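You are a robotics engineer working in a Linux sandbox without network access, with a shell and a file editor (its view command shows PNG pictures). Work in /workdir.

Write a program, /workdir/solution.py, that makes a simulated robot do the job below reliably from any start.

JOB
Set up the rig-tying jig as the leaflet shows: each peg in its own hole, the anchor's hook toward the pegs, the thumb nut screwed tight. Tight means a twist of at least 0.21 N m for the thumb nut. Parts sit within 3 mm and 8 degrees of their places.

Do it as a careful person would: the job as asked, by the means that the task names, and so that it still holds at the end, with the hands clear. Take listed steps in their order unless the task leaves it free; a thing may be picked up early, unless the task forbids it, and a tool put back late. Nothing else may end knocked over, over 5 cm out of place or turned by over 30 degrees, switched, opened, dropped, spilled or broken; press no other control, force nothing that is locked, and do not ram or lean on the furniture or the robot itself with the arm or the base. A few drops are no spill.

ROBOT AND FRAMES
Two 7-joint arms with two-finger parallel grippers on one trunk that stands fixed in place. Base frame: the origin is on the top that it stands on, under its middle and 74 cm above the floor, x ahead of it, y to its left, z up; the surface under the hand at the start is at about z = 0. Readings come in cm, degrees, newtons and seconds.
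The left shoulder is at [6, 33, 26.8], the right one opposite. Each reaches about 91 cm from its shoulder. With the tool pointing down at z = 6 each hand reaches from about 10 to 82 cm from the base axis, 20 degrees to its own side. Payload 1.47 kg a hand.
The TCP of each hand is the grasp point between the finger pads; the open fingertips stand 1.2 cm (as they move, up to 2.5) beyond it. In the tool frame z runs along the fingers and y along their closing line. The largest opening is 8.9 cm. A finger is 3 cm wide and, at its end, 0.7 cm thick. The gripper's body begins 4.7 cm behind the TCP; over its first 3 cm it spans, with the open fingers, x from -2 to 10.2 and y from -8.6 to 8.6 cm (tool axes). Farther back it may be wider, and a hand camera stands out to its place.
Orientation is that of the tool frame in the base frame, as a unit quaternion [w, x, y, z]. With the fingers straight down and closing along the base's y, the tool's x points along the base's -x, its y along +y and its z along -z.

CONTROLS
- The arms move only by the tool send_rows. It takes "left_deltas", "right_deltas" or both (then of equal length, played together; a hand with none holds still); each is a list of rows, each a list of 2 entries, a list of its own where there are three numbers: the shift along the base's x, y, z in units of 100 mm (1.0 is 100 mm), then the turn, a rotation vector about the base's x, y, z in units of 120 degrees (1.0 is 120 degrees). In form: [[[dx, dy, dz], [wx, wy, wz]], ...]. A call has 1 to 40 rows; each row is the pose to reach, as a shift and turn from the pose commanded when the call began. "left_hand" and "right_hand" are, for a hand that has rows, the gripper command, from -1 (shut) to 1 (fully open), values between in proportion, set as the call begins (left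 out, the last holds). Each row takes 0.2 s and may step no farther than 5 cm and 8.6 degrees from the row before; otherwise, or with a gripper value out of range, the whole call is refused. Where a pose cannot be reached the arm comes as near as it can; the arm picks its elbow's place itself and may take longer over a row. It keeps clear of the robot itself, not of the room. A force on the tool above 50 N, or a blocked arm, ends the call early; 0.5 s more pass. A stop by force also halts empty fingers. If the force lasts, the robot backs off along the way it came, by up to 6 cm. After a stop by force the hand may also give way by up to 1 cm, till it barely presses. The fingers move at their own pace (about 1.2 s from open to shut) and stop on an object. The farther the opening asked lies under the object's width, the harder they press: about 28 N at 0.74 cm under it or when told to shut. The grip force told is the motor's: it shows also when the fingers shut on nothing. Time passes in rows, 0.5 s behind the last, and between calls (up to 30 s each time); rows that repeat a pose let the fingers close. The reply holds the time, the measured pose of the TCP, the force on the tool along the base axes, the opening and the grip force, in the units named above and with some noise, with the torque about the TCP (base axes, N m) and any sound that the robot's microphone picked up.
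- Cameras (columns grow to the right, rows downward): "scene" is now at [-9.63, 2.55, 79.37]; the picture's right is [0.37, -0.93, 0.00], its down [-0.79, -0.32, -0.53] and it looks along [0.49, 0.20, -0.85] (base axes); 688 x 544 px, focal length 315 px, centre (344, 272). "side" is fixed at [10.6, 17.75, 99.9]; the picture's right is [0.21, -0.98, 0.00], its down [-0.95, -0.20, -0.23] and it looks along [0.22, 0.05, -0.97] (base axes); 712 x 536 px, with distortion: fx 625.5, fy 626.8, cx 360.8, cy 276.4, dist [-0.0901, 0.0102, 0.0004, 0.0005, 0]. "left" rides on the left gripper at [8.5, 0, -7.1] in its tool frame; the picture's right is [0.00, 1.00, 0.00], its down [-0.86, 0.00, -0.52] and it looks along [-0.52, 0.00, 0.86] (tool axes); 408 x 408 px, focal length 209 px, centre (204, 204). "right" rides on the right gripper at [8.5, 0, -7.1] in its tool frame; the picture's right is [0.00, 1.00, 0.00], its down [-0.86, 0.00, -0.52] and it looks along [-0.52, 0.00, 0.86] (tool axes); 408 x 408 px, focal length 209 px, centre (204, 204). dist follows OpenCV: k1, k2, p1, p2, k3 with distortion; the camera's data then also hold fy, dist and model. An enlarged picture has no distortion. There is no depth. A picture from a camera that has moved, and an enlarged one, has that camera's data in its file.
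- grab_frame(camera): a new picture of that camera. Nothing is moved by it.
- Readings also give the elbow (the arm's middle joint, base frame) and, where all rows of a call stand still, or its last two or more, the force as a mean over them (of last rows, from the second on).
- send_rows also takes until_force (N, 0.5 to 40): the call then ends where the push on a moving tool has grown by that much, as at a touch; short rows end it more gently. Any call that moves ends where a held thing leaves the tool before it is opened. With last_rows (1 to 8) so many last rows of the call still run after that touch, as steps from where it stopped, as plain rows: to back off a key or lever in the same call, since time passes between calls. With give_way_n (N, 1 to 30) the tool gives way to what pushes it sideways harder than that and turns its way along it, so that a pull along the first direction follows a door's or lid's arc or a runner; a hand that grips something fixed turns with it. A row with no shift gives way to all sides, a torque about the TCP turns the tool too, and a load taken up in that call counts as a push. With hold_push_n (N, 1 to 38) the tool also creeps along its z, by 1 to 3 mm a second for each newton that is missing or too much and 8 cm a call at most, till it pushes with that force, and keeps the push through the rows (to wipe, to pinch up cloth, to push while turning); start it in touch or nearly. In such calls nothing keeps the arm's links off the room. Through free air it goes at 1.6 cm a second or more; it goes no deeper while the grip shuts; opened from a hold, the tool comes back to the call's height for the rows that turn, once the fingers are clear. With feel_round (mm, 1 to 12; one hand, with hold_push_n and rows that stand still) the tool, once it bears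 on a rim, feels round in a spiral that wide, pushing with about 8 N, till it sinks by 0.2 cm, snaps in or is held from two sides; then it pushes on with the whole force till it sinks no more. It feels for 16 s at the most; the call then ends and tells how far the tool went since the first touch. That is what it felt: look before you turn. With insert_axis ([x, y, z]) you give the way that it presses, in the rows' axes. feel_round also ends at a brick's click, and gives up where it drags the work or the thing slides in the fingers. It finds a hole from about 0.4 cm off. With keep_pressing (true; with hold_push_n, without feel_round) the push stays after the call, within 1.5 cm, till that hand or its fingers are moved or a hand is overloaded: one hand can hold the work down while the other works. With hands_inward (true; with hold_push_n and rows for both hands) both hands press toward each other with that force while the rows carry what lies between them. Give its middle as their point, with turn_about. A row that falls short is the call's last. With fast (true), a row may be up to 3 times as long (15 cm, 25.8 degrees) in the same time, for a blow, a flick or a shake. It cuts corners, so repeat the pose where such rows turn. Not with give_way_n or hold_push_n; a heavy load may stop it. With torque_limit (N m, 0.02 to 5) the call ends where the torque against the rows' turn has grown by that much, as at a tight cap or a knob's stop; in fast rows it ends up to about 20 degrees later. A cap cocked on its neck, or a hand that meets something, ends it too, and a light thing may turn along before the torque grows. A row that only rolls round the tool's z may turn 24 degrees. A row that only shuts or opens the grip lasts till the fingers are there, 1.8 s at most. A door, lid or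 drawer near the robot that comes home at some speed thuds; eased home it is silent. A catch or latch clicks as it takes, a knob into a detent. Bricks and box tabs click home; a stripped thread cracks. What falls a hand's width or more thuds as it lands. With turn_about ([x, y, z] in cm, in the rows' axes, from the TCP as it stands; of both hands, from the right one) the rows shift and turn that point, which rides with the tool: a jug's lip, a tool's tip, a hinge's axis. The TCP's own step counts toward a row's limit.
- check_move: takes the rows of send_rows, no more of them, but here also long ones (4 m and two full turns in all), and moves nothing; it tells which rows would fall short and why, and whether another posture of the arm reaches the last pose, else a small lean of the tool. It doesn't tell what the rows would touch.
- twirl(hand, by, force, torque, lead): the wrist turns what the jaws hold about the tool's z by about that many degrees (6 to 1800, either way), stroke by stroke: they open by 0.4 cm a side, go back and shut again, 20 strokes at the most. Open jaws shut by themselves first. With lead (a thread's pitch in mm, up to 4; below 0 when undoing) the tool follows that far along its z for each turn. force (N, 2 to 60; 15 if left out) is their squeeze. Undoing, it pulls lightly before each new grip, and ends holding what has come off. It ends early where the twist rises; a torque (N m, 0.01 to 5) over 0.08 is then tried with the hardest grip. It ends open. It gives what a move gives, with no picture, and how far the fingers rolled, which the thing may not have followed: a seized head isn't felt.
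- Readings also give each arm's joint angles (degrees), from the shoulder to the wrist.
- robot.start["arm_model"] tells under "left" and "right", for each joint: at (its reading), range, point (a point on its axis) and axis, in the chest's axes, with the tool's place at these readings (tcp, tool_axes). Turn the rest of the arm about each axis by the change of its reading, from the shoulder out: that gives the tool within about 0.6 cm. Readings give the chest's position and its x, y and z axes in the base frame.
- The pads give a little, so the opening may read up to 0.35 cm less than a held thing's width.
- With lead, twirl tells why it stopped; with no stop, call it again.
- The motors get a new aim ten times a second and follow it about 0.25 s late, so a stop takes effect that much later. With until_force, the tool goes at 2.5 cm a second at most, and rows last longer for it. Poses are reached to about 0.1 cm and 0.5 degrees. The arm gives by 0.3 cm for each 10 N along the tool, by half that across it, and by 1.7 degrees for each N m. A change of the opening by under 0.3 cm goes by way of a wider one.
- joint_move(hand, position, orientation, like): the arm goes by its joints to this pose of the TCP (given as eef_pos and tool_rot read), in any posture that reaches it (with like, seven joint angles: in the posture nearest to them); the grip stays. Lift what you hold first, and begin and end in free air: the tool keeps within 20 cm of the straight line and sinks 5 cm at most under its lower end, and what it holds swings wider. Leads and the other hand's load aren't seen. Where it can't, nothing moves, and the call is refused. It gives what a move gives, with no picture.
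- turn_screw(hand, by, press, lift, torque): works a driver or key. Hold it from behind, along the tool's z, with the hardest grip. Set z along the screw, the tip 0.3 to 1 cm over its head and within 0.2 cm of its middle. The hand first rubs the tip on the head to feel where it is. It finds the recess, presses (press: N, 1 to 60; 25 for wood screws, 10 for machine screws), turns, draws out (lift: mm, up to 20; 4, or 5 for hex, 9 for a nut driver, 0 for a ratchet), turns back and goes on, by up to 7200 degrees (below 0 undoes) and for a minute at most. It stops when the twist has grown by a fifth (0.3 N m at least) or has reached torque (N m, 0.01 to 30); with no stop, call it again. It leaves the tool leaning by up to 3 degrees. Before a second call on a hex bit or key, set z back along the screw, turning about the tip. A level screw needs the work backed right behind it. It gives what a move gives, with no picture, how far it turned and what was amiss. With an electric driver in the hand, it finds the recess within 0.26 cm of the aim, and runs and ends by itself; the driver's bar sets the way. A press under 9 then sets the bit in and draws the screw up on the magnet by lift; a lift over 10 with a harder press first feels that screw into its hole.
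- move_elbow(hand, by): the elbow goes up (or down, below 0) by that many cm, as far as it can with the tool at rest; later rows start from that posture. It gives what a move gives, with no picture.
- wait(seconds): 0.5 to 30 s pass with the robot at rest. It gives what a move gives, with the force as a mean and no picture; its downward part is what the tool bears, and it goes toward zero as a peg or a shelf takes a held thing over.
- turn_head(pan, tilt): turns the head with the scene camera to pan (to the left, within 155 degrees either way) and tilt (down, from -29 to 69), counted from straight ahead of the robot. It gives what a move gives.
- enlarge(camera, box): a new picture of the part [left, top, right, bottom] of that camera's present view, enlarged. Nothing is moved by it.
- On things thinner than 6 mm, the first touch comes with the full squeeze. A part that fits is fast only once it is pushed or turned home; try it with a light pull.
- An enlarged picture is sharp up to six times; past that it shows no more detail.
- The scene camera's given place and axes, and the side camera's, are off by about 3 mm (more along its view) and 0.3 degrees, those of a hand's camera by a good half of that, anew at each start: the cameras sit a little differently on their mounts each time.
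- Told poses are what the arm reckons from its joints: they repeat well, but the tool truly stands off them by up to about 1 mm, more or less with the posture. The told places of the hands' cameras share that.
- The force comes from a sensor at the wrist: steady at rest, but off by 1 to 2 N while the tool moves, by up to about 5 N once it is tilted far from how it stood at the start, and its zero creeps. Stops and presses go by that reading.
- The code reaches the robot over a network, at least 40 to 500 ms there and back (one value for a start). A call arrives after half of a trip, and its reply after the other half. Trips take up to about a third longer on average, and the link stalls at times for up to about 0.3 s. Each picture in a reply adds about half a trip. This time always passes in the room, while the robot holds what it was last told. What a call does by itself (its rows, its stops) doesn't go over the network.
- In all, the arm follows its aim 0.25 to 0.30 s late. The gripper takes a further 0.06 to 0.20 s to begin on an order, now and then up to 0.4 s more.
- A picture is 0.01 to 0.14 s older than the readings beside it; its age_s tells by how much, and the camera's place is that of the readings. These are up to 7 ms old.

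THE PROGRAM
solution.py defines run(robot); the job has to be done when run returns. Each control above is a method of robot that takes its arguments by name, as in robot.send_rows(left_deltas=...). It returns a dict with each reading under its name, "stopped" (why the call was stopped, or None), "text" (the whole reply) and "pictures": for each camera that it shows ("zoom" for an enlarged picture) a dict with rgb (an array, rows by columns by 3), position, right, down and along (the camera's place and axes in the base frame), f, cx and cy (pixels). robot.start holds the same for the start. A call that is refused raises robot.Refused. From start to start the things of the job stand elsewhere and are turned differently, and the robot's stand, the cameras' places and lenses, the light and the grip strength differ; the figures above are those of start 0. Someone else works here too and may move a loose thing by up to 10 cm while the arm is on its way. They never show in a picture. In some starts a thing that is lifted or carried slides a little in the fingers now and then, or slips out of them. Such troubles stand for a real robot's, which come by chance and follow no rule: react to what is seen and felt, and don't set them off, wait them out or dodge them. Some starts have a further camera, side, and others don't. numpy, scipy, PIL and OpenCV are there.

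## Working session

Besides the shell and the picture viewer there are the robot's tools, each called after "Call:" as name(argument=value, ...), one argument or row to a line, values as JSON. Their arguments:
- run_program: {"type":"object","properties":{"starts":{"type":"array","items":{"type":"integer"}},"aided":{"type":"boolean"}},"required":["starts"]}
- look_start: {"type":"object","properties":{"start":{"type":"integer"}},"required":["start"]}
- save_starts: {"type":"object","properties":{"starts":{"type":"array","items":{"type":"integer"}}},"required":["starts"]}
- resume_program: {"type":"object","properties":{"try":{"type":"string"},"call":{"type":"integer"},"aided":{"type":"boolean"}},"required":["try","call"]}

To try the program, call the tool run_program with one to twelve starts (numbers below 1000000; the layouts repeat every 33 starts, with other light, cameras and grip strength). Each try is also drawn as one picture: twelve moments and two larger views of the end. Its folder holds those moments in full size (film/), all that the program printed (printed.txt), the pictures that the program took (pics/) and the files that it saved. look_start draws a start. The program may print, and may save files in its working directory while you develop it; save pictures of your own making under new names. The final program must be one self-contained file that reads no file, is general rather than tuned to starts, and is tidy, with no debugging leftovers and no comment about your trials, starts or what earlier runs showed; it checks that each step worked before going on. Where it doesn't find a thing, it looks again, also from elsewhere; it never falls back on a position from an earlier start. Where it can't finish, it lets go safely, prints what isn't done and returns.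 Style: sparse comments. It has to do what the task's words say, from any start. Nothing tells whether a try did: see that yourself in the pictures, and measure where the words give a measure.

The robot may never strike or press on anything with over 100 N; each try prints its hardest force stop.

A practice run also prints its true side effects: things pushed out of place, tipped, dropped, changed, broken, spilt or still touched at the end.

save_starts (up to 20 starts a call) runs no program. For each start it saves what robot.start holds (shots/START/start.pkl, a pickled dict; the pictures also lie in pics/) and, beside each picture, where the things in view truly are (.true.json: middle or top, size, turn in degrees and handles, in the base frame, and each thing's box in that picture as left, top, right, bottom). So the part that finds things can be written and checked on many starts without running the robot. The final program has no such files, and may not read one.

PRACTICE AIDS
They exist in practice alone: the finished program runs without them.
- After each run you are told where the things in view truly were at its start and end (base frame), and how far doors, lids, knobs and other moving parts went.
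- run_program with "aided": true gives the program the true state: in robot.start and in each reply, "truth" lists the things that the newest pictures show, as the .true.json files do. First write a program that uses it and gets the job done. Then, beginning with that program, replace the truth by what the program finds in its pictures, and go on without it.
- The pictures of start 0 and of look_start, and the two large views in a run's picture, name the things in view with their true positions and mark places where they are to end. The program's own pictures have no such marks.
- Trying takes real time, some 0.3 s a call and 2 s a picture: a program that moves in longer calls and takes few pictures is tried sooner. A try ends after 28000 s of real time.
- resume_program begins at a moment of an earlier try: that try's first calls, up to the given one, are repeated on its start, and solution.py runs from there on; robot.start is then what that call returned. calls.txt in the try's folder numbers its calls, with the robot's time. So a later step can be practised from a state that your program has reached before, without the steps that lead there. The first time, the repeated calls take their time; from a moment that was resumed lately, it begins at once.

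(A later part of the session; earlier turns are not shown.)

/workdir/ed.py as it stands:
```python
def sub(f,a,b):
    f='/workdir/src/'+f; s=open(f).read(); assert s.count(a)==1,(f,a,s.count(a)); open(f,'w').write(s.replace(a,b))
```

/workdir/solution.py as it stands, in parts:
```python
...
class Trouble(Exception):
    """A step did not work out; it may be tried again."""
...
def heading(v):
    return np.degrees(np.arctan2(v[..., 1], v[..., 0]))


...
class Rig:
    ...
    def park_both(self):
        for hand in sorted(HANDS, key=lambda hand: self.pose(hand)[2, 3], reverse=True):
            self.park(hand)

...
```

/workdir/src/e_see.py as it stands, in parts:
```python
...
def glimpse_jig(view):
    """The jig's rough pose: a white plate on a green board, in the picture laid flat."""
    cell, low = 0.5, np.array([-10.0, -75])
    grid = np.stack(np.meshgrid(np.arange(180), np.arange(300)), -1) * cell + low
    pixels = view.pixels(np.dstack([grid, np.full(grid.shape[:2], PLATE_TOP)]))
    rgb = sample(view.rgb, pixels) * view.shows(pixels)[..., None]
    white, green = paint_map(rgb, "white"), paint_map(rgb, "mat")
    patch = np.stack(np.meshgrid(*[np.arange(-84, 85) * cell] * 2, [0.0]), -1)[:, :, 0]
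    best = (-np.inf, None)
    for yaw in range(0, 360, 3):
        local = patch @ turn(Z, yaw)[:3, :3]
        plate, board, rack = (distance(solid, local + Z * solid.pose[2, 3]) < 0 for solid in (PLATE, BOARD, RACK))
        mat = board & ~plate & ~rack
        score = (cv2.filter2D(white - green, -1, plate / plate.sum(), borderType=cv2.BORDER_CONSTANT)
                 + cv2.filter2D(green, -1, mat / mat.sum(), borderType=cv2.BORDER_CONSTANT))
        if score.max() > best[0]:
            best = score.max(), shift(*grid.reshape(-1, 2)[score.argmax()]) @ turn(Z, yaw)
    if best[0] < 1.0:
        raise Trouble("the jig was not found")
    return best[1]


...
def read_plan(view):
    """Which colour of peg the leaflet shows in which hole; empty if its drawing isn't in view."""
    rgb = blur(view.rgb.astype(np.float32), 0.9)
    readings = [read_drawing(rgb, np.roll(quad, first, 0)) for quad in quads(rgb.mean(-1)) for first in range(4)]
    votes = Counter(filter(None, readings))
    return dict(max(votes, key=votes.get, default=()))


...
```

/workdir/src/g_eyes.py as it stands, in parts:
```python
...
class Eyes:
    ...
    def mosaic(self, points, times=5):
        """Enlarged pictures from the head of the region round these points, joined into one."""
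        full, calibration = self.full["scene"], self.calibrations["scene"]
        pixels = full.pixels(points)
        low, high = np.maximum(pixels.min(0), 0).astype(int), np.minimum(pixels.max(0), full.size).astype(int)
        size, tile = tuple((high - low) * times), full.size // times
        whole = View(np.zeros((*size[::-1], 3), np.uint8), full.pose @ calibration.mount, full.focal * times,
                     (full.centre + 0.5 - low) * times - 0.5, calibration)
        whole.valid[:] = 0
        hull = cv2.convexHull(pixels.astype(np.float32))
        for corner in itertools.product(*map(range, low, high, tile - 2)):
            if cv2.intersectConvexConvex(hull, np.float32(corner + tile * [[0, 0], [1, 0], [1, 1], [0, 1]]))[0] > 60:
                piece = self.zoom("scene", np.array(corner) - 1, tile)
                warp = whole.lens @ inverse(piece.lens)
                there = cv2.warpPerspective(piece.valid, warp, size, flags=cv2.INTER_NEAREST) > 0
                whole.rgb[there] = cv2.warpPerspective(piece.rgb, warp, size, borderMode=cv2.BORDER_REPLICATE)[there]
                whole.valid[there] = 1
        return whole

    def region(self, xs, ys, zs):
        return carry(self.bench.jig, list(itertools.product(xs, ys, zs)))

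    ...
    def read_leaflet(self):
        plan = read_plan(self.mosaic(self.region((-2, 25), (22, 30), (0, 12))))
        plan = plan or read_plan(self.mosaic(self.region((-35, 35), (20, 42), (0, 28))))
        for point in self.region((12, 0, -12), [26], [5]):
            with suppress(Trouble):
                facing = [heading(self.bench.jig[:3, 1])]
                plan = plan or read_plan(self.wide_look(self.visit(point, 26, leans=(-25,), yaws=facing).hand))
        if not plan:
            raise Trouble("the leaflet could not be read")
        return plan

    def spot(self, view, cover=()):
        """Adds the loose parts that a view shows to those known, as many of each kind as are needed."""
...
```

```bash
cd /workdir && cat src/h_job.py; cat dbg.py chaos.py sl.sh lg.sh
```

```text
# ---------------------------------------------------------------- the job

TRIES = 12
ABOVE_ENTRY, WASHER_DROP, NUT_REST = 0.7, 0.6, 0.8
TWIST = 1.45 * TIGHT


class Job:
    """Brings the parts to their seats one by one, checking each step."""

    def __init__(self, robot):
        self.bench = Bench()
        self.rig = Rig(robot, self.bench)
        self.eyes = Eyes(self.rig, self.bench)
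        self.planner = Planner(self.rig, self.bench)
        self.hold = None

    def prepare(self):
        eyes = self.eyes
        self.rig.park_both()
        view = eyes.find_jig()
        for hand in HANDS:
            try:
                eyes.calibrate_hand(hand)
            except Trouble as trouble:
                print(f"The {hand} camera keeps its given place: {trouble}.")
        eyes.calibrate_head(view)
        self.rig.park_both()
        self.bench.seats = seats(eyes.read_leaflet())

    def approach(self, part, seat):
        """Brings an open hand over a part; gives the plan as a close look corrects it, or None if there is no grip."""
        rig, planner, eyes = self.rig, self.planner, self.eyes
        for _ in range(10):
            plan = planner.taking(part, seat)
            if not plan and part.close:
                return None
            if not plan:
                eyes.refresh(eyes.visit(where(part), 20).hand, part)
            elif rig.go(plan.hand, plan.above, plan.joints):
                rig.set_opening(plan.hand, max(plan.grip.opening, plan.grip.width + 1.6))
                before = part.pose
                eyes.refresh(plan.hand, part)
                tool = part.pose @ inverse(before) @ plan.tool
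                close = (apart(tool, plan.tool) < [1.0, 6]).all()
                if close and planner.is_clear(part, tool, plan.grip, placing=False, slack=plan.slack):
                    if rig.opening(plan.hand) > plan.grip.opening + 0.3:
                        rig.set_opening(plan.hand, plan.grip.opening)
                    if rig.can_slide(plan.hand, tool):
                        plan.tool = tool
                        return plan
                    planner.shunned.append((plan.hand, plan.tool))
        raise Trouble(f"no grip on the {part.kind.name} held up at a close look")

    def push(self, part):
        """Pushes a part out of a tight place with the fingertips."""
        rig, plan = self.rig, self.planner.pushing(part)
        if not plan:
            self.forgive()
            self.bench.forget(part)
            raise Trouble(f"the {part.kind.name} can't be taken where it lies")
        hand, end = plan.hand, shift(*plan.way) @ plan.tool
        self.planner.shunned.append((hand, plan.tool))
        if not rig.go(hand, plan.above, plan.joints):
            raise Trouble(f"the hand did not get behind the {part.kind.name}")
        rig.set_opening(hand, 0.1)
        if not rig.can_slide(hand, plan.tool, end) or not rig.slide(hand, plan.tool, step=0.35, until_force=5):
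            raise Trouble(f"the fingers did not get behind the {part.kind.name}")
        rig.slide(hand, end, step=0.15, until_force=8)
        part.pose, part.close = shift(*(rig.pose(hand) - plan.tool)[:3, 3] * [0.9, 0.9, 0]) @ part.pose, False
        rig.slide(hand, shift(*-0.3 * unit(plan.way)) @ rig.pose(hand))
        self.eyes.refresh(self.eyes.visit(where(part), 20).hand, part)

    def make_room(self, part):
        """Sets aside a loose part that may be in the fingers' way, or else pushes the part itself into the open."""
        for other in self.bench.loose:
            plan = other is not part and np.linalg.norm(where(other) - where(part)) < 6.5 and self.approach(other, None)
            if plan:
                self.take(other, plan)
                return self.set_down()
        self.push(part)

    def take(self, part, plan):
        rig, hand, kind, grip = self.rig, plan.hand, part.kind, copy.copy(plan.grip)
        rig.settle(hand, shift(z=rig.pose(hand)[2, 3] - plan.tool[2, 3]) @ plan.tool, 1)
        rig.slide(hand, plan.tool, step=0.35, until_force=6)
        if apart(rig.pose(hand), plan.tool)[0] > 0.4:
            self.planner.shunned.append((hand, plan.tool))
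            raise Trouble(f"the fingers met something on their way to the {kind.name}")
        if grip.cost > 1:
            rig.settle(hand, plan.tool, 2)
        rig.set_opening(hand, grip.width - kind.squeeze)
        if not rig.squeezing(hand):
            self.eyes.doubt(part)
        if not rig.squeezing(hand) or not -0.55 < rig.opening(hand) - grip.width < 0.35:
            rig.set_opening(hand, max(grip.opening, rig.opening(hand) + 0.7))
            self.planner.shunned.append((hand, plan.tool))
            raise Trouble(f"the fingers did not close well on the {kind.name}")
        grip.pose = inverse(rig.pose(hand)) @ plan.tool @ grip.pose
        grip.pose[1, 3] = plan.grip.pose[1, 3]
        self.hold = SimpleNamespace(hand=hand, part=part, kind=kind, grip=grip)
        self.bench.forget(part)
        if not kind.flat:
            self.inspect(lifted=False)
        if kind is NUT and distance(SPINDLE, carry(inverse(self.bench.jig), where(part))) < 0.5:
            self.unscrew(hand)
        rig.rise(hand)
        self.inspect()

    def held_pose(self):
        return self.rig.pose(self.hold.hand) @ self.hold.grip.pose

    def inspect(self, lifted=True):
        """Sees how the part sits in the fingers; tells whether it showed clearly."""
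        hold, rig = self.hold, self.rig
        if not rig.squeezing(hold.hand):
            raise Trouble(f"the {hold.kind.name} slipped out of the fingers")
        view = self.eyes.look(hold.hand, carry(self.held_pose(), hold.kind.middle), hold.kind.radius + 1.5)
        cover = self.eyes.fingers(hold.hand) + self.bench.things()
        rig.load[hold.hand] = load_of(hold.kind, hold.grip.pose)
        try:
            seen = in_hand(view, hold.kind, rig.pose(hold.hand), hold.grip.pose, cover, lifted)
        except Trouble:
            return False
        if seen.edges > 0.4 and (not lifted or (apart(seen.pose, self.held_pose()) > [0.15, 1.5]).any()):
            hold.grip.pose = inverse(rig.pose(hold.hand)) @ seen.pose
        return seen.edges > 0.4

    def carry_to(self, goal):
        """Brings the held part over the best of a goal's poses and gives that one."""
        hold, rig, planner = self.hold, self.rig, self.planner
        for _ in range(8):
            way = planner.placing(hold.hand, hold.part, hold.grip, goal, rig.joints(hold.hand))
            if not way:
                break
            if rig.go(hold.hand, way.above, way.joints):
                self.inspect()
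                tool = way.target @ inverse(hold.grip.pose)
                close = (apart(tool, way.tool) < [1.0, 5]).all()
                if close and planner.is_clear(hold.part, tool, hold.grip, placing=True):
                    if rig.can_slide(hold.hand, tool):
                        return way.target
                    planner.shunned.append((hold.hand, way.tool))
        raise Trouble(f"the {hold.kind.name} can't be put there as it is held")

    def let_go(self):
        hold, self.hold = self.hold, None
        self.rig.load[hold.hand] = NO_LOAD
        self.rig.set_opening(hold.hand, hold.grip.opening)
        self.rig.rise(hold.hand)

    def set_down(self):
        """Puts the held part gently on a free place of the mat."""
        hold, rig = self.hold, self.rig
        target = self.carry_to(self.planner.stopover(hold.part))
        tool = target @ inverse(hold.grip.pose)
        rig.slide(hold.hand, shift(z=1.0) @ tool, step=0.5, until_force=6)
        rig.slide(hold.hand, shift(z=-0.5) @ tool, step=0.06, until_force=3)
        vars(hold.part).update(pose=shift(z=MAT_TOP - hold.kind.lowest(target)) @ target, close=False, seat=None)
        self.bench.loose.append(hold.part)
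        self.let_go()

    def aim(self, seat):
        """Holds the part just over its seat, by sight; gives the height of its foot when it is home."""
        hold, rig, eyes = self.hold, self.rig, self.eyes
        jig, raised = eyes.jig_for(hold.hand), seat.pose @ shift(z=seat.entry - seat.pose[2, 3] + ABOVE_ENTRY)

        def tool():
            return hold.kind.nearest(jig @ raised, self.held_pose()) @ inverse(hold.grip.pose)

        for _ in range(3):
            rig.slide(hold.hand, tool(), step=0.5, until_force=6)
            if not self.inspect():
                raise Trouble(f"the {hold.kind.name} does not sit in the fingers as it should")
            cover = eyes.fingers(hold.hand) + moved(hold.kind.solids, self.held_pose())
            jig = eyes.jig_here(hold.hand, carry(jig, raised[:3, 3]), cover)
            if (apart(rig.pose(hold.hand), tool()) < [0.5, 3]).all():
                break
        rig.settle(hold.hand, tool(), 4)
        return (jig @ seat.pose)[2, 3]

    def insert(self, seat):
        """Lowers the held part into its seat, feeling for the hole if it meets the rim."""
        hold, rig = self.hold, self.rig
        rest = WASHER_DROP if hold.kind.flat else NUT_REST if hold.kind is NUT else 0.0
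        beyond, push = (0.0, 4) if hold.kind.flat else (0.5, 9)

        def to_go():
            return self.held_pose()[2, 3] - home - rest

        def lower(force):
            rig.slide(hold.hand, shift(z=-to_go() - beyond) @ rig.pose(hold.hand), step=0.1, until_force=force)

        for _ in range(3):
            home = self.aim(seat)
            lower(0.7 * push)
            if to_go() > (0.4 if hold.kind.flat else 0.15):
                rig.stay(hold.hand, hold_push_n=push, feel_round=4, insert_axis=[0, 0, -1])
                if to_go() > 0.15:
                    lower(push + 1)
            if to_go() < (0.2 if hold.kind is NUT else 0.4):
                return
            clear = max(seat.entry + ABOVE_ENTRY - self.held_pose()[2, 3], 0.3)
            rig.slide(hold.hand, shift(z=clear) @ rig.pose(hold.hand), step=0.3)
        raise Trouble(f"the {hold.kind.name} did not go into its place")

    def screw(self, seat):
        """Turns the nut down; tells whether the twist rose to where it is tight."""
        rig, hand, tip = self.rig, self.hold.hand, finger_tip(self.hold.grip.width)
        tips = carry(rig.pose(hand), tip * Z) * [1, 1, 0] + (seat.pose[2, 3] + 0.65) * Z
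        rig.load[hand] = NO_LOAD
        for angle in (360, *[1440] * 7):
            stopped = rig.call("twirl", hand=hand, by=angle, lead=THREAD_LEAD, torque=TWIST)["stopped"]
            if "torque asked" in (stopped or ""):
                return True
            rig.slide(hand, frame(tips + tip * Z, -Z, rig.pose(hand)[:3, 0]), step=0.1, until_force=6)
        return False

    def unscrew(self, hand):
        for _ in range(6):
            self.rig.call("twirl", hand=hand, by=-1440, lead=-THREAD_LEAD, torque=2 * TWIST)
            if self.rig.squeezing(hand):
                return
        raise Trouble("the thumb nut did not come off")

    def confirm(self, seat, hand=None):
        """Looks whether a seat's part is home; one that sits there wrongly counts as loose."""
        seat.filled = False
        seen = self.eyes.review(seat, hand)
        seat.filled = bool(seen.home and seat.tight)
        self.bench.loose = [part for part in self.bench.loose if part.seat is not seat]
        if not seat.filled and plausible(seen):
            self.bench.loose.append(seen)

    def fill(self, seat, attempt):
        """One attempt to bring a part to its seat, or at least to where it can be taken better."""
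        bench, kind = self.bench, seat.kind
        if seat.tried and bench.missing(kind) > 0:
            self.confirm(seat)
        if seat.filled:
            return
        if not any(part.kind is kind for part in bench.loose):
            self.eyes.search([kind] if attempt else [other.kind for other in bench.seats])
        parts = [part for part in bench.loose if part.kind is kind]
        if not parts:
            self.eyes.phantoms.clear()
            raise Trouble(f"the {kind.name} was not found")
        point = carry(bench.jig, seat.pose[:3, 3])
        part = min(parts, key=lambda part: np.linalg.norm(where(part) - point) - 50 * part.pose[2, 2])
        plan = self.approach(part, seat)
        if not plan:
            return self.make_room(part)
        self.take(part, plan)
        if not plan.goal.seat:
            return self.set_down()
        try:
            self.carry_to(plan.goal)
            seat.tried = True
            self.insert(seat)
        except Trouble:
            seat.misses += 1
            raise
        if kind is NUT:
            seat.tight = self.screw(seat)
        self.let_go()
        self.confirm(seat, plan.hand)

    def forgive(self):
        """Lets the poses that failed be tried again."""
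        self.planner.shunned.clear()
        self.rig.refused = {hand: [] for hand in HANDS}

    def recover(self):
        """Leaves both hands empty and over the work."""
        rig, hold = self.rig, self.hold
        for _ in range(2):
            try:
                if self.hold and rig.squeezing(hold.hand):
                    rig.rise(hold.hand)
                    self.set_down()
            except Trouble:
                self.forgive()
        while self.hold and rig.squeezing(hold.hand) and rig.slide(
                hold.hand, shift(z=-8) @ rig.pose(hold.hand), step=0.25, until_force=4):
            pass
        if self.hold:
            self.let_go()
        for hand in HANDS:
            rig.rise(hand)

    def complete(self, seat):
        for attempt in range(TRIES):
            try:
                self.fill(seat, attempt)
            except Trouble as trouble:
                print(f"Trying again: {trouble}.")
                with suppress(Trouble):
                    self.recover()
            if seat.filled:
                return self.forgive()
        raise Trouble(f"the {seat.kind.name} could not be fitted")

    def work(self):
        self.prepare()
        for _ in range(3):
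            for seat in self.bench.seats:
                if not seat.filled:
                    self.complete(seat)
            for seat in self.bench.seats:
                if seat.entry == PLATE_TOP or seat.kind is NUT:
                    with suppress(Trouble):
                        self.confirm(seat)
            if all(seat.filled for seat in self.bench.seats):
                return
        raise Trouble("not all parts stayed in their places")


def run(robot):
    job = Job(robot)
    try:
        job.work()
        print("The jig is set up.")
    except Trouble as trouble:
        left = ", ".join(seat.kind.name for seat in job.bench.seats if not seat.filled)
        print(f"Stopped because {trouble}. Not done: {left or 'the whole jig'}.")
    try:
        job.recover()
        job.rig.park_both()
    except Trouble as trouble:
        print(f"The hands could not be parked: {trouble}.")
import time, pickle, traceback
np.set_printoptions(precision=2, suppress=True, linewidth=170)
NAMES = {'hook anchor': ANCHOR, 'line guide': GUIDE, 'felt pad': FELT, 'brake disc': DISC, 'leader spool': SPOOL, 'thumb nut': NUT, 'red peg': PEGS['red'], 'blue peg': PEGS['blue'], 'yellow peg': PEGS['yellow']}
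D = SimpleNamespace(log=None, rig=None, n=0, calls=0, truth=[], job=None)
def log(*a):
    if D.log is None: D.log = open('log.txt', 'w')
    D.log.write('%4d %5.0f ' % (D.calls, D.rig.now['t'] if D.rig else 0) + ' '.join(str(x) for x in a) + '\n'); D.log.flush()
_print = print
def print(*a): _print(*a); log('PRINT', *a)
def centre(kind, pose): return carry(pose, kind.middle + [0.65 * (kind is ANCHOR), 0, 0])
def err(kind, pose):
    c = [t for t in D.truth if NAMES.get(t['name']) is kind and 'size' in t]
    own = 'at %s tilt %.0f yaw %.0f' % (centre(kind, pose), angle_between(pose[:3, 2], Z), heading(pose[:3, 0]))
    if not c: return own
    t = min(c, key=lambda t: np.linalg.norm(centre(kind, pose) - t['centre']))
    return own + ' ERR %s (tilt %s yaw %s)' % (centre(kind, pose) - t['centre'], t['tilt'], t['yaw'])
def snap(tag, view, kind, pose, cover=()):
    D.n += 1
    try:
        reach = kind.radius + 1.2
        v = view.around(carry(pose, kind.middle), reach, 120 / reach); im = (255 * (v.rgb / 255.) ** .75).astype('u1')
        _, p, n, l = kind.outline(pose, v, cover)
        for q in p[l > 0.02]: cv2.circle(im, (int(q[0] * 8), int(q[1] * 8)), 5, (0, 255, 255), -1, cv2.LINE_AA, 3)
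        cv2.imwrite('s%03d_%s.jpg' % (D.n, tag), im[..., ::-1])
    except Exception as e: log('snapfail', e)
    return '#%d' % D.n
def keep(tag, view, **more):
    pickle.dump(dict(png=cv2.imencode('.jpg', view.rgb, [cv2.IMWRITE_JPEG_QUALITY, 97])[1], pose=view.pose, focal=view.focal, centre=view.centre, valid=np.packbits(view.valid), cal=view.calibration, jig=D.job.bench.jig, truth=D.truth, **more), open('k%03d_%s.pkl' % (D.n, tag), 'wb'))
def sc(s): return 'sc %.1f e %.2f p %.2f' % (s.score, s.edges, s.paint)
_call = Rig.call
def call(self, name, **a):
    D.rig = self; D.calls += 1
    try: r = _call(self, name, **a)
    except Trouble as e:
        log('TROUBLE in', name, e)
        if name == 'joint_move':
            h = a['hand']; q = np.array(a['like']); log('   from', self.joints(h).round(), self.pose(h)[:3, 3].round(), 'to', q.round(), np.round(a['position']), 'gaps', self.gaps(h, np.linspace(self.joints(h), q, 5))[:, 0].round(1), 'open', self.opening(h))
        raise
    D.text = r.get('text', '')
    for l in D.text.split('\n'):
        if 'thud' in l or 'crack' in l: log('SOUND', l)
    if r.get('truth') and 'pictures' in r and r['pictures']: D.truth = r['truth']
    opts = {k: v for k, v in a.items() if k in ('until_force', 'hold_push_n', 'by')}
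    if r.get('stopped') or 'hold_push_n' in a or name == 'twirl':
        h = a.get('hand') or ('left' if 'left_deltas' in a else 'right')
        log('  ', name, opts, 'stopped:', str(r.get('stopped'))[:60], 'pos', np.array(r.get(h + '_eef_pos')), 'F', np.array(r.get(h + '_ft_force')), [l for l in r['text'].split('\n') if l.startswith(('fingers rolled', 'sound', 'felt', 'since', 'heard', 'twist'))])
        if name == 'twirl' or 'hold_push_n' in a: open('texts.txt', 'a').write(r['text'] + '\n\n')
    return r
Rig.call = call
def hook(owner, name, after):
    old = getattr(owner, name) if owner else globals()[name]
    def new(*a, **k):
        t0 = time.process_time(); r = old(*a, **k); D.dt = time.process_time() - t0; after(r, *a, **k); return r
    setattr(owner, name, new) if owner else globals().__setitem__(name, new)
def a_identify(r, view, bench, kind, pixel, reach, cover, believed=()):
    if reach < 2: log('  refresh', kind.name, err(kind, r.pose), sc(r), snap('ref', view, kind, r.pose, cover)); keep('ref', view, kind=kind.name, pixel=pixel, cover=cover)
hook(None, 'identify', a_identify)
def a_in_hand(r, view, kind, tool, grip, cover, lifted):
    g = inverse(tool) @ r.pose
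    log('  in_hand' if lifted else '  closed', kind.name, 'moved', carry(g, kind.middle) - carry(grip, kind.middle), turn_between(grip, g).round(1), err(kind, r.pose), sc(r), snap('hand', view, kind, r.pose, cover)); keep('hand', view, kind=kind.name, tool=tool, grip=grip, cover=cover, lifted=lifted)
hook(None, 'in_hand', a_in_hand)
hook(Eyes, 'look', lambda r, self, *a: setattr(D, 'view', r))
def a_check(r, self, hand, seat):
    cover = self.fingers(hand)
    log('  check', seat.kind.name, 'home', r.home, 'lift %.2f' % (r.pose[2, 3] - (D.jig @ seat.pose)[2, 3]), err(seat.kind, r.pose), sc(r), snap('seat', D.view, seat.kind, r.pose, cover)); keep("seat", D.view, kind=seat.kind.name, seat=seat.pose, cover=cover, own=self.jig_for(hand), here=D.jig)
hook(Eyes, 'check_seat', a_check)
def a_jig(r, self, hand, point, cover):
    D.jig = r; p = carry(inverse(self.jig_for(hand)), point); D.n += 1
    cover = cover + [solid for part in self.bench.fitted() for solid in moved(part.kind.solids, part.pose)]
    log("   jig_here", carry(r, p) - point, '%.2f' % match(D.view, JIG, r, .1, cover).share, 'same' * (r is self.jig_for(hand)), '#%d' % D.n); keep('jig', D.view, own=self.jig_for(hand), cover=cover, point=point, here=r)
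hook(Eyes, 'jig_here', a_jig)
hook(Eyes, 'calibrate_hand', lambda r, self, hand: log('cal', hand, self.calibrations[hand].mount[:3, 3], self.calibrations[hand].gains, "jig", self.jig_for(hand)[:3, 3], "%.2f" % heading(self.jig_for(hand)[:3, 0])))
def a_spot(r, self, view, cover=()):
    D.n += 1; log('spot %.1fs #%d' % (D.dt, D.n), 'eye', view.eye, 'missing', [k.name for k in {s.kind for s in self.bench.seats} if self.bench.missing(k) > 0]); keep('spot', view, cover=cover)
    for p in self.bench.loose:
        if not hasattr(p, 'told'): p.told = 1; log('   ', p.kind.name, err(p.kind, p.pose), sc(p))
hook(Eyes, 'spot', a_spot)
def a_pick(r, self, part, goal, slack=0):
    g = r and self.rig.robot_gap(r.hand, self.rig.arms[r.hand].body(r.joints), self.rig.parked[other_hand(r.hand)])
    log(' plan %.0fs' % D.dt, part.kind.name, 'stopover' * (not goal.seat), 'SLACK' * bool(slack), r and '%s cost %.1f tilt %.0f w %.1f/%.1f aside %.2f gc %.1f gap %.1f tcp %s' % (r.hand, r.cost, tilt_of(r.tool), r.grip.width, r.grip.opening, r.grip.aside, r.grip.cost, g, r.tool[:3, 3]))
hook(Planner, 'picking', a_pick)
hook(Planner, 'pushing', lambda r, self, part: log(' DRAG %.0fs' % D.dt, r and (r.hand, r.way, r.tool[:3, 3], tilt_of(r.tool))))
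hook(Rig, 'can_slide', lambda r, self, hand, pose, *f: r or log(' CANT SLIDE', hand, pose[:3, 3], self.joints(hand), self.gaps(hand, self.joints(hand)), D.text[:200]))
hook(Job, 'take', lambda r, self, part, plan: log('  taken, opening', self.rig.opening(plan.hand), 'force', self.rig.now[plan.hand + '_finger_force']))
hook(Job, 'insert', lambda r, self, seat: log('  inserted lift %.2f' % (self.held_pose()[2, 3] - seat.pose[2, 3])))
_slide = Rig.slide
def slide(self, hand, pose, step=2.0, **o):
    before = self.pose(hand); r = _slide(self, hand, pose, step, **o)
    open('slides.txt', 'a').write('%s step %.2f %s way %s miss %s %s\n' % (hand, step, o, pose[:3, 3] - before[:3, 3], self.pose(hand)[:3, 3] - pose[:3, 3], turn_between(pose, self.pose(hand)))); return r
Rig.slide = slide
_fill = Job.fill
def fill(self, seat, attempt): log('FILL', seat.kind.name, attempt); return _fill(self, seat, attempt)
Job.fill = fill
_init = Job.__init__
def init(self, robot): D.job = self; _init(self, robot)
Job.__init__ = init
_run = run
def run(robot):
    try: _run(robot)
    except Exception: log(traceback.format_exc()); raise
    log('END')
_take = Job.take
C = SimpleNamespace(todo=None, rng=None)
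def take(self, part, plan):
    _take(self, part, plan)
    rig, kind, hand = self.rig, part.kind, plan.hand
    if C.todo is None:
        C.rng = np.random.default_rng(int(abs(rig.robot.start['left_eef_pos'][0] * 1000) + rig.robot.start['pictures']['scene']['rgb'].sum() % 1000))
        others = [ANCHOR, GUIDE, PEGS['red'], PEGS['blue'], PEGS['yellow'], FELT, SPOOL, DISC]
        C.todo = [NUT] + [others[i] for i in C.rng.choice(8, 2, replace=False)]
    if kind not in C.todo: return
    C.todo.remove(kind)
    for _ in range(200):
        at = [C.rng.uniform(-25, 25), C.rng.uniform(-8, 19), 0]
        tilt = C.rng.uniform(50, 85) if kind is NUT else C.rng.uniform(0, 50)
        tool = self.bench.jig @ shift(*at) @ turn(Z, C.rng.uniform(0, 360)) @ turn(Y, tilt) @ DOWN
        tool = rig.hover(hand, tool)
        way = rig.roomy_posture(hand, tool, rig.joints(hand))
        if way and way.cost < 4 and solid_gap(carry_balls(tool, HAND_BALLS), self.bench.room()) > 1.5 and rig.go(hand, tool, way.joints): break
    log('PRINT CHAOS drop', kind.name, 'at', self.held_pose()[:3, 3].round(), 'tilt %.0f' % angle_between(self.held_pose()[:3, 2], Z))
    rig.set_opening(hand, self.hold.grip.width + 1.5); rig.call('wait', seconds=1.5)
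    raise Trouble('dropped on purpose')
Job.take = take
#!/bin/bash
# summary of runs
for d in "$@"; do echo "== $d $(tail -1 runs/$d/log.txt | cut -c1-60)"; grep "PRINT\|SOUND\|CANT\|DRAG\|Error\|stopover l\|stopover r\|home False\|   from" runs/$d/log.txt | grep -v "jig is set" | sed 's/ \+/ /g; s/PRINT Trying again: //' | cut -c1-${W:-170}; done
#!/bin/bash
# lg.sh RUN from to
awk -v a=$2 -v b=$3 '$1>=a && $1<=b' runs/$1/log.txt | grep -v "jig_here\|^.\{11\}    [a-z ]* at \[" | sed 's/ \+/ /g; s/stopped: stopped in //; s/ hand)//; s/the force on the tool changed/F/' | cut -c1-${W:-175}
```

```bash
cd /workdir && ./sl.sh 023_start49 023_start50 023_start69 023_start74 023_start84
```

```text
== 023_start49  601  1211 END
 88 163 PRINT CHAOS drop guide at [ 24. -16. 10.] tilt 34
 90 167 dropped on purpose.
 123 233 DRAG 2s ('left', array([-1.93, 0.52, 0. ]), array([ 24.46, -18.43, 3.92]), np.float64(0.0))
 134 261 DRAG 2s ('left', array([-2., -0., 0.]), array([ 24.1 , -18.27, 4.24]), np.float64(21.999999999999996))
 369 689 the fingers did not close well on the spool.
 393 732 PRINT CHAOS drop spool at [ 35. -22. 11.] tilt 2
 394 733 SOUND heard: thud
 395 735 dropped on purpose.
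 467 862 PRINT CHAOS drop thumb nut at [36. -4. 10.] tilt 61
 468 864 SOUND heard: thud
 469 866 dropped on purpose.
 496 906 from [ 49. 28. 2. 91. -20. 87. 94.] [43. 0. 16.] to [ 49. 28. 2. 91. -20. 87. 95.] [43. 0. 16.] gaps [9.3 9.3 9.3 9.3 9.3] open 2.03
 496 906 a part slipped out of the fingers.
 520 939 the thumb nut can't be put there as it is held.
== 023_start50  664  1531 END
 65 149 PRINT CHAOS drop anchor at [44. 9. 10.] tilt 40
 67 153 dropped on purpose.
 110 267 the anchor is not where it was.
 118 293 the anchor is not where it was.
 135 344 SOUND heard: thud
 135 344 the anchor slipped out of the fingers.
 190 500 SOUND heard: thud
 190 500 the anchor slipped out of the fingers.
 237 602 from [ 55. 26. 8. 112. -63. 78. 138.] [45. 0. 14.] to [ 14. -12. 34. 143. -15. 70. -36.] [30. 17. 14.] gaps [10.1 9.3 8.8 9.1 10. ] open 2.01
 264 649 PRINT CHAOS drop guide at [35. 26. 9.] tilt 10
 266 652 dropped on purpose.
 539 1158 PRINT CHAOS drop thumb nut at [30. 5. 13.] tilt 75
 540 1160 SOUND heard: thud
 541 1162 dropped on purpose.
== 023_start69  471   952 END
 157 260 PRINT CHAOS drop yellow peg at [50. 27. 10.] tilt 25
 159 264 dropped on purpose.
 288 493 PRINT CHAOS drop spool at [ 46. -11. 11.] tilt 8
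 290 498 dropped on purpose.
 362 636 PRINT CHAOS drop thumb nut at [36. 40. 14.] tilt 80
 363 637 SOUND heard: thud
 364 639 dropped on purpose.
== 023_start74  537  1041 END
 124 211 PRINT CHAOS drop red peg at [ 33. -10. 9.] tilt 19
 126 215 dropped on purpose.
 243 406 the red peg can't be put there as it is held.
 314 530 PRINT CHAOS drop spool at [40. 2. 11.] tilt 5
 315 531 SOUND heard: thud
 316 533 dropped on purpose.
 336 571 the fingers did not close well on the spool.
 408 691 PRINT CHAOS drop thumb nut at [37. 10. 12.] tilt 72
 409 692 SOUND heard: thud
 410 694 dropped on purpose.
 456 772 from [ -23. 13. -4. 147. -124. -55. 24.] [ 33. -24. 12.] to [ -0. 32. -1. 111. -126. -62. -138.] [ 44. -13. 13.] gaps [9. 9.7 9.9 9.2 8.9] open 2.83
== 023_start84  521  1196 END
 151 358 PRINT CHAOS drop red peg at [ 34. -16. 10.] tilt 42
 153 362 dropped on purpose.
 159 371 the red peg is not where it was.
 191 427 PRINT CHAOS drop blue peg at [45. -2. 9.] tilt 18
 193 431 dropped on purpose.
 231 513 the yellow peg is not where it was.
 324 694 from [ -9. -6. 26. 143. 51. 38. 78.] [ 45. -14. 14.] to [ 6. 25. 16. 114. 37. 86. -144.] [35. -4. 14.] gaps [ 9. 9. 10. 9.2 8.8] open 1.4
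 428 892 PRINT CHAOS drop thumb nut at [ 31. -21. 11.] tilt 61
 430 896 dropped on purpose.
```

```bash
cd /workdir && ./lg.sh 023_start50 64 215; echo; ./lg.sh 023_start49 350 392; ./lg.sh 023_start49 466 530
```

```text
 65 149 PRINT CHAOS drop anchor at [44. 9. 10.] tilt 40
 67 153 PRINT Trying again: dropped on purpose.
 68 154 FILL anchor 1
 79 160 spot 13.1s #6 eye [-9.29 -0.02 79.04] missing ['anchor']
 83 186 spot 8.6s #7 eye [30.5 7.13 25.43] missing []
 87 202 spot 5.2s #8 eye [22.42 2.79 25.43] missing []
 95 224 spot 5.2s #9 eye [30.17 48.87 25.47] missing []
 100 239 spot 5.2s #10 eye [14.22 -2.98 25.48] missing []
 105 253 spot 2.3s #11 eye [ 19.45 -40. 29.14] missing []
 105 253 plan 1s anchor None
 105 253 plan 5s anchor stopover left cost 21.4 tilt 17 w 3.3/4.9 aside 1.00 gc 4.5 gap 10.2 tcp [27. -8.57 6.42]
 109 267 refresh anchor at [ 25.62 -13.05 4.39] tilt 69 yaw -123 ERR [-12.38 -16.05 2.19] (tilt 90 yaw -1.0) sc 1.8 e 0.37 p 0.48 #12
 110 267 spot 8.6s #13 eye [ 29.16 -16.07 20.76] missing []
 110 267 PRINT Trying again: the anchor is not where it was.
 110 267 FILL anchor 2
 110 267 plan 1s anchor right cost 10.5 tilt 60 w 3.3/4.9 aside -1.00 gc 3.9 gap 9.0 tcp [29.53 9.61 6.04]
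 117 293 refresh anchor at [30.24 10.35 5.32] tilt 154 yaw 9 ERR [-7.76 7.35 3.12] (tilt 90 yaw -1.0) sc -3.2 e 0.20 p 0.30 #14
 118 293 spot 8.3s #15 eye [27.85 9.64 24.66] missing []
 118 293 PRINT Trying again: the anchor is not where it was.
 118 293 FILL anchor 3
 118 293 plan 1s anchor None
 118 293 plan 7s anchor stopover right cost 20.5 tilt 6 w 4.3/5.9 aside -0.70 gc 4.7 gap 8.8 tcp [38.35 2.98 4.39]
 123 317 refresh anchor at [38.13 2.92 2.38] tilt 95 yaw -1 ERR [ 0.13 -0.08 0.18] (tilt 90 yaw -1.0) sc 14.2 e 0.74 p 0.62 #16
 123 317 plan 1s anchor None
 123 317 plan 4s anchor stopover right cost 19.9 tilt 13 w 4.3/5.9 aside -0.70 gc 4.7 gap 8.8 tcp [38.64 3.09 4.37]
 127 327 refresh anchor at [38.05 2.94 2.36] tilt 94 yaw -1 ERR [ 0.05 -0.06 0.16] (tilt 90 yaw -1.0) sc 15.6 e 0.79 p 0.62 #17
 134 340 closed anchor moved [ 0.19 -0.01 -0.05] [ 0.6 0. -0.8] at [38.25 3.03 2.35] tilt 94 yaw 0 ERR [0.25 0.03 0.15] (tilt 90 yaw -1.0) sc 8.2 e 0.48 p 0.68 #18
 135 344 SOUND heard: thud
 135 344 PRINT Trying again: the anchor slipped out of the fingers.
 136 345 FILL anchor 4
 148 354 spot 13.4s #19 eye [-9.29 -0.02 79.04] missing ['anchor']
 152 380 spot 9.1s #20 eye [30.53 7.23 25.4 ] missing ['anchor']
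 156 398 spot 5.3s #21 eye [22.35 2.78 25.45] missing ['anchor']
 164 420 spot 5.8s #22 eye [30.23 48.92 25.48] missing ['anchor']
 169 436 spot 5.2s #23 eye [14.2 -3.01 25.48] missing ['anchor']
 174 450 spot 2.2s #24 eye [ 19.47 -40.08 29.16] missing ['anchor']
 178 459 spot 12.5s #25 eye [37.15 -9.08 25.51] missing []
 178 459 plan 1s anchor None
 178 459 plan 4s anchor stopover left cost 17.6 tilt 15 w 4.3/5.9 aside -0.70 gc 4.7 gap 8.9 tcp [38.56 1.73 4.29]
 182 483 refresh anchor at [37.75 2.08 3.16] tilt 85 yaw -14 ERR [-0.05 -0.12 0.06] (tilt 90 yaw -2.0) sc 12.7 e 0.81 p 0.48 #26
 187 493 closed anchor moved [-0.06 0.04 0.01] [-1. -0.2 0.9] at [37.69 2.02 3.16] tilt 86 yaw -12 ERR [-0.11 -0.08 0.06] (tilt 89 yaw -4.0) sc 10.2 e 0.64 p 0.56 #27
 189 496 in_hand anchor moved [0.01 0. 0.05] [-0. -0.1 0. ] at [37.57 2.08 12.35] tilt 86 yaw -12 ERR [-0.13 -0.12 0.05] (tilt 88 yaw -7.0) sc 7.4 e 0.59 p 0.40 #28
 189 496 taken, opening 4.35 force 27.1
 190 500 SOUND heard: thud
 190 500 PRINT Trying again: the anchor slipped out of the fingers.
 191 501 FILL anchor 5
 202 509 spot 14.0s #29 eye [-9.29 -0.02 79.04] missing []
 202 509 plan 1s anchor None
 202 509 plan 6s anchor stopover left cost 17.3 tilt 8 w 4.3/5.9 aside -1.00 gc 4.9 gap 9.5 tcp [46.17 -6.23 4.26]
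 207 542 refresh anchor at [45.61 -5.64 2.83] tilt 90 yaw -51 ERR [ 0.01 -0.14 -0.07] (tilt 90 yaw 49.0) sc 15.5 e 0.72 p 0.68 #30
 207 542 plan 1s anchor None
 207 542 plan 4s anchor stopover left cost 14.9 tilt 0 w 4.3/5.9 aside -0.70 gc 4.0 gap 9.3 tcp [46.09 -6.14 3.76]
 211 552 refresh anchor at [45.56 -5.65 2.83] tilt 90 yaw -54 ERR [-0.04 -0.15 -0.07] (tilt 90 yaw 49.0) sc 15.0 e 0.72 p 0.70 #31

 351 650 in_hand felt pad moved [-0.01 -0.03 -0. ] [0.1 0.2 0. ] at [ 25.08 -11.61 11.18] tilt 0 yaw -120 ERR [-0.02 -0.11 -0.02] (tilt 2 yaw -12.0) sc 14.0 e 0.78 p 0.82 #78
 354 652 in_hand felt pad moved [-0.01 -0.02 0.05] [0. 0.2 0. ] at [ 25.15 -11.54 8.01] tilt 0 yaw -120 ERR [-0.05 -0.04 0.01] (tilt 2 yaw -12.0) sc 13.9 e 0.80 p 0.81 #79
 357 663 inserted lift 0.57
 361 666 check felt pad home True lift -0.02 at [ 25.12 -11.57 3.34] tilt 0 yaw -90 ERR [-0.08 -0.07 -0.06] (tilt 0 yaw -12.0) sc 13.8 e 0.80 p 0.73 #82
 361 666 FILL spool 0
 361 666 plan 8s spool right cost 4.0 tilt 15 w 5.4/7.0 aside -0.70 gc 1.0 gap 9.2 tcp [ 42.74 -20.73 3.85]
 365 678 refresh spool at [ 42.45 -20.92 2.3 ] tilt 0 yaw -0 ERR [-0.05 -0.02 0. ] (tilt 0 yaw -92.0) sc 55.1 e 0.90 p 0.93 #83
 369 689 PRINT Trying again: the fingers did not close well on the spool.
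 370 690 FILL spool 1
 381 697 spot 2.8s #84 eye [-8.86 0.02 78.63] missing []
 381 697 plan 9s spool left cost 4.8 tilt 15 w 5.4/7.0 aside -0.70 gc 1.0 gap 9.4 tcp [ 38.64 -14.21 3.85]
 386 719 refresh spool at [ 38.46 -13.91 2.3 ] tilt 0 yaw 0 ERR [-0.04 0.09 -0. ] (tilt 0 yaw -91.0) sc 53.3 e 0.90 p 0.89 #85
 390 728 closed spool moved [ 0.03 -0.02 0.01] [-0.1 -0. -0. ] at [ 38.49 -13.93 2.3 ] tilt 0 yaw 121 ERR [-0.01 0.07 -0. ] (tilt 0 yaw -91.0) sc 49.1 e 0.90 p 0.83 #86
 392 730 in_hand spool moved [-0.01 0.02 0.08] [ 0. -0. -0.] at [ 38.42 -13.92 12.07] tilt 0 yaw 121 ERR [-0.08 0.08 -0.03] (tilt 0 yaw -91.0) sc 49.1 e 0.89 p 0.87 #87
 392 730 taken, opening 5.36 force 19.6
 467 862 PRINT CHAOS drop thumb nut at [36. -4. 10.] tilt 61
 468 864 SOUND heard: thud
 469 866 PRINT Trying again: dropped on purpose.
 470 866 FILL thumb nut 1
 482 875 spot 0.8s #107 eye [-8.86 0.02 78.63] missing []
 482 875 plan 0s thumb nut None
 482 875 plan 5s thumb nut stopover left cost 8.2 tilt 30 w 3.0/4.6 aside -0.70 gc 1.9 gap 8.8 tcp [34.75 -6.46 4.19]
 487 891 refresh thumb nut at [32.83 -6.76 2.68] tilt 90 yaw 10 ERR [-0.07 0.04 -0.02] (tilt 90 yaw -81.0) sc 7.5 e 0.77 p 0.38 #108
 493 901 closed thumb nut moved [ 0.07 -0.06 -0.04] [-0. -0. -0.] at [32.89 -6.63 2.68] tilt 90 yaw -73 ERR [-0.01 0.07 -0.02] (tilt 90 yaw -80.0) sc 6.4 e 0.70 p 0.50 #109
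 495 903 in_hand thumb nut moved [-0. 0. -0.] [-0. -0. -0.] at [32.87 -6.66 10.86] tilt 90 yaw -64 ERR [0.07 0.04 0.06] (tilt 90 yaw -80.0) sc 7.0 e 0.70 p 0.69 #110
 495 903 taken, opening 2.88 force 17.5
 496 906 TROUBLE in joint_move a part slipped out of the fingers
 496 906 from [ 49. 28. 2. 91. -20. 87. 94.] [43. 0. 16.] to [ 49. 28. 2. 91. -20. 87. 95.] [43. 0. 16.] gaps [9.3 9.3 9.3 9.3 9.3] open 2.03
 496 906 PRINT Trying again: a part slipped out of the fingers.
 497 908 FILL thumb nut 2
 509 915 spot 0.8s #111 eye [-8.86 0.02 78.63] missing []
 509 915 plan 2s thumb nut left cost 10.0 tilt 0 w 3.0/4.6 aside 0.00 gc 0.0 gap 10.2 tcp [37.84 -1.35 3.9 ]
 514 928 refresh thumb nut at [37.84 -1.35 1.95] tilt 0 yaw -0 ERR [-0.06 0.05 -0.05] (tilt 0 yaw -53.0) sc 10.9 e 0.72 p 0.84 #112
 518 937 closed thumb nut moved [-0.03 0.04 0. ] [-0.1 -0. -0. ] at [37.79 -1.32 1.95] tilt 0 yaw 90 ERR [-0.11 0.08 -0.05] (tilt 0 yaw -52.0) sc 9.3 e 0.72 p 0.81 #113
 520 939 in_hand thumb nut moved [0. 0.02 0.04] [ 0. -0. -0.] at [37.74 -1.3 10.85] tilt 0 yaw 90 ERR [-0.06 0.1 -0.05] (tilt 0 yaw -52.0) sc 9.0 e 0.71 p 0.83 #114
 520 939 taken, opening 2.91 force 21.4
 520 939 PRINT Trying again: the thumb nut can't be put there as it is held.
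 522 941 in_hand thumb nut moved [ 0. 0.04 -0.03] [ 0. -0. -0.] at [ 39.1 -11.95 10.86] tilt 0 yaw 80 ERR [-0.1 0.15 0.06] (tilt 1 yaw -62.0) sc 8.9 e 0.73 p 0.81 #115
 525 950 send_rows {'until_force': 3} row 20 (left: F pos [ 39.17 -11.98 3.89] F [ 0. -0.9 0.4] []
 527 954 FILL thumb nut 3
 527 954 plan 3s thumb nut left cost 8.8 tilt 0 w 3.0/4.6 aside 0.00 gc 0.9 gap 10.1 tcp [ 39.13 -11.94 4.2 ]
```

```bash
cd /workdir && cat > /tmp/e1.py <<'EOF'
from ed import sub
sub('g_eyes.py', '''        size, tile = tuple((high - low) * times), full.size // times
''', '''        if (high - low).min() < 10:
            raise Trouble("that place is out of the picture")
        size, tile = tuple((high - low) * times), full.size // times
''')
sub('g_eyes.py', '''        plan = read_plan(self.mosaic(self.region((-2, 25), (22, 30), (0, 12))))
        plan = plan or read_plan(self.mosaic(self.region((-35, 35), (20, 42), (0, 28))))
        for point in self.region((12, 0, -12), [26], [5]):
            with suppress(Trouble):
                facing = [heading(self.bench.jig[:3, 1])]
''', '''        plan, facing = {}, [heading(self.bench.jig[:3, 1])]
        for points in (self.region((-2, 25), (22, 30), (0, 12)), self.region((-35, 35), (20, 42), (0, 28))):
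            with suppress(Trouble):
                plan = plan or read_plan(self.mosaic(points))
        for point in self.region((12, 0, -12), [26], [5]):
            with suppress(Trouble):
''')
sub('g_eyes.py', '''                rig.park_both()
                self.spot(self.mosaic(self.region(xs, ys, (0, 4))))
''', '''                rig.park_both()
                with suppress(Trouble):
                    self.spot(self.mosaic(self.region(xs, ys, (0, 4))))
''')
sub('e_see.py', 'if best[0] < 1.0:', 'if best[0] < 1.2:')
EOF
PYTHONPATH=. python /tmp/e1.py && python build.py && python lint.py; python build.py dbg.py chaos.py && python -c "import ast;ast.parse(open('solution.py').read())"
```

```text
unused def run
attrs never read {None}
2042 lines; >120: 0 max 120
```

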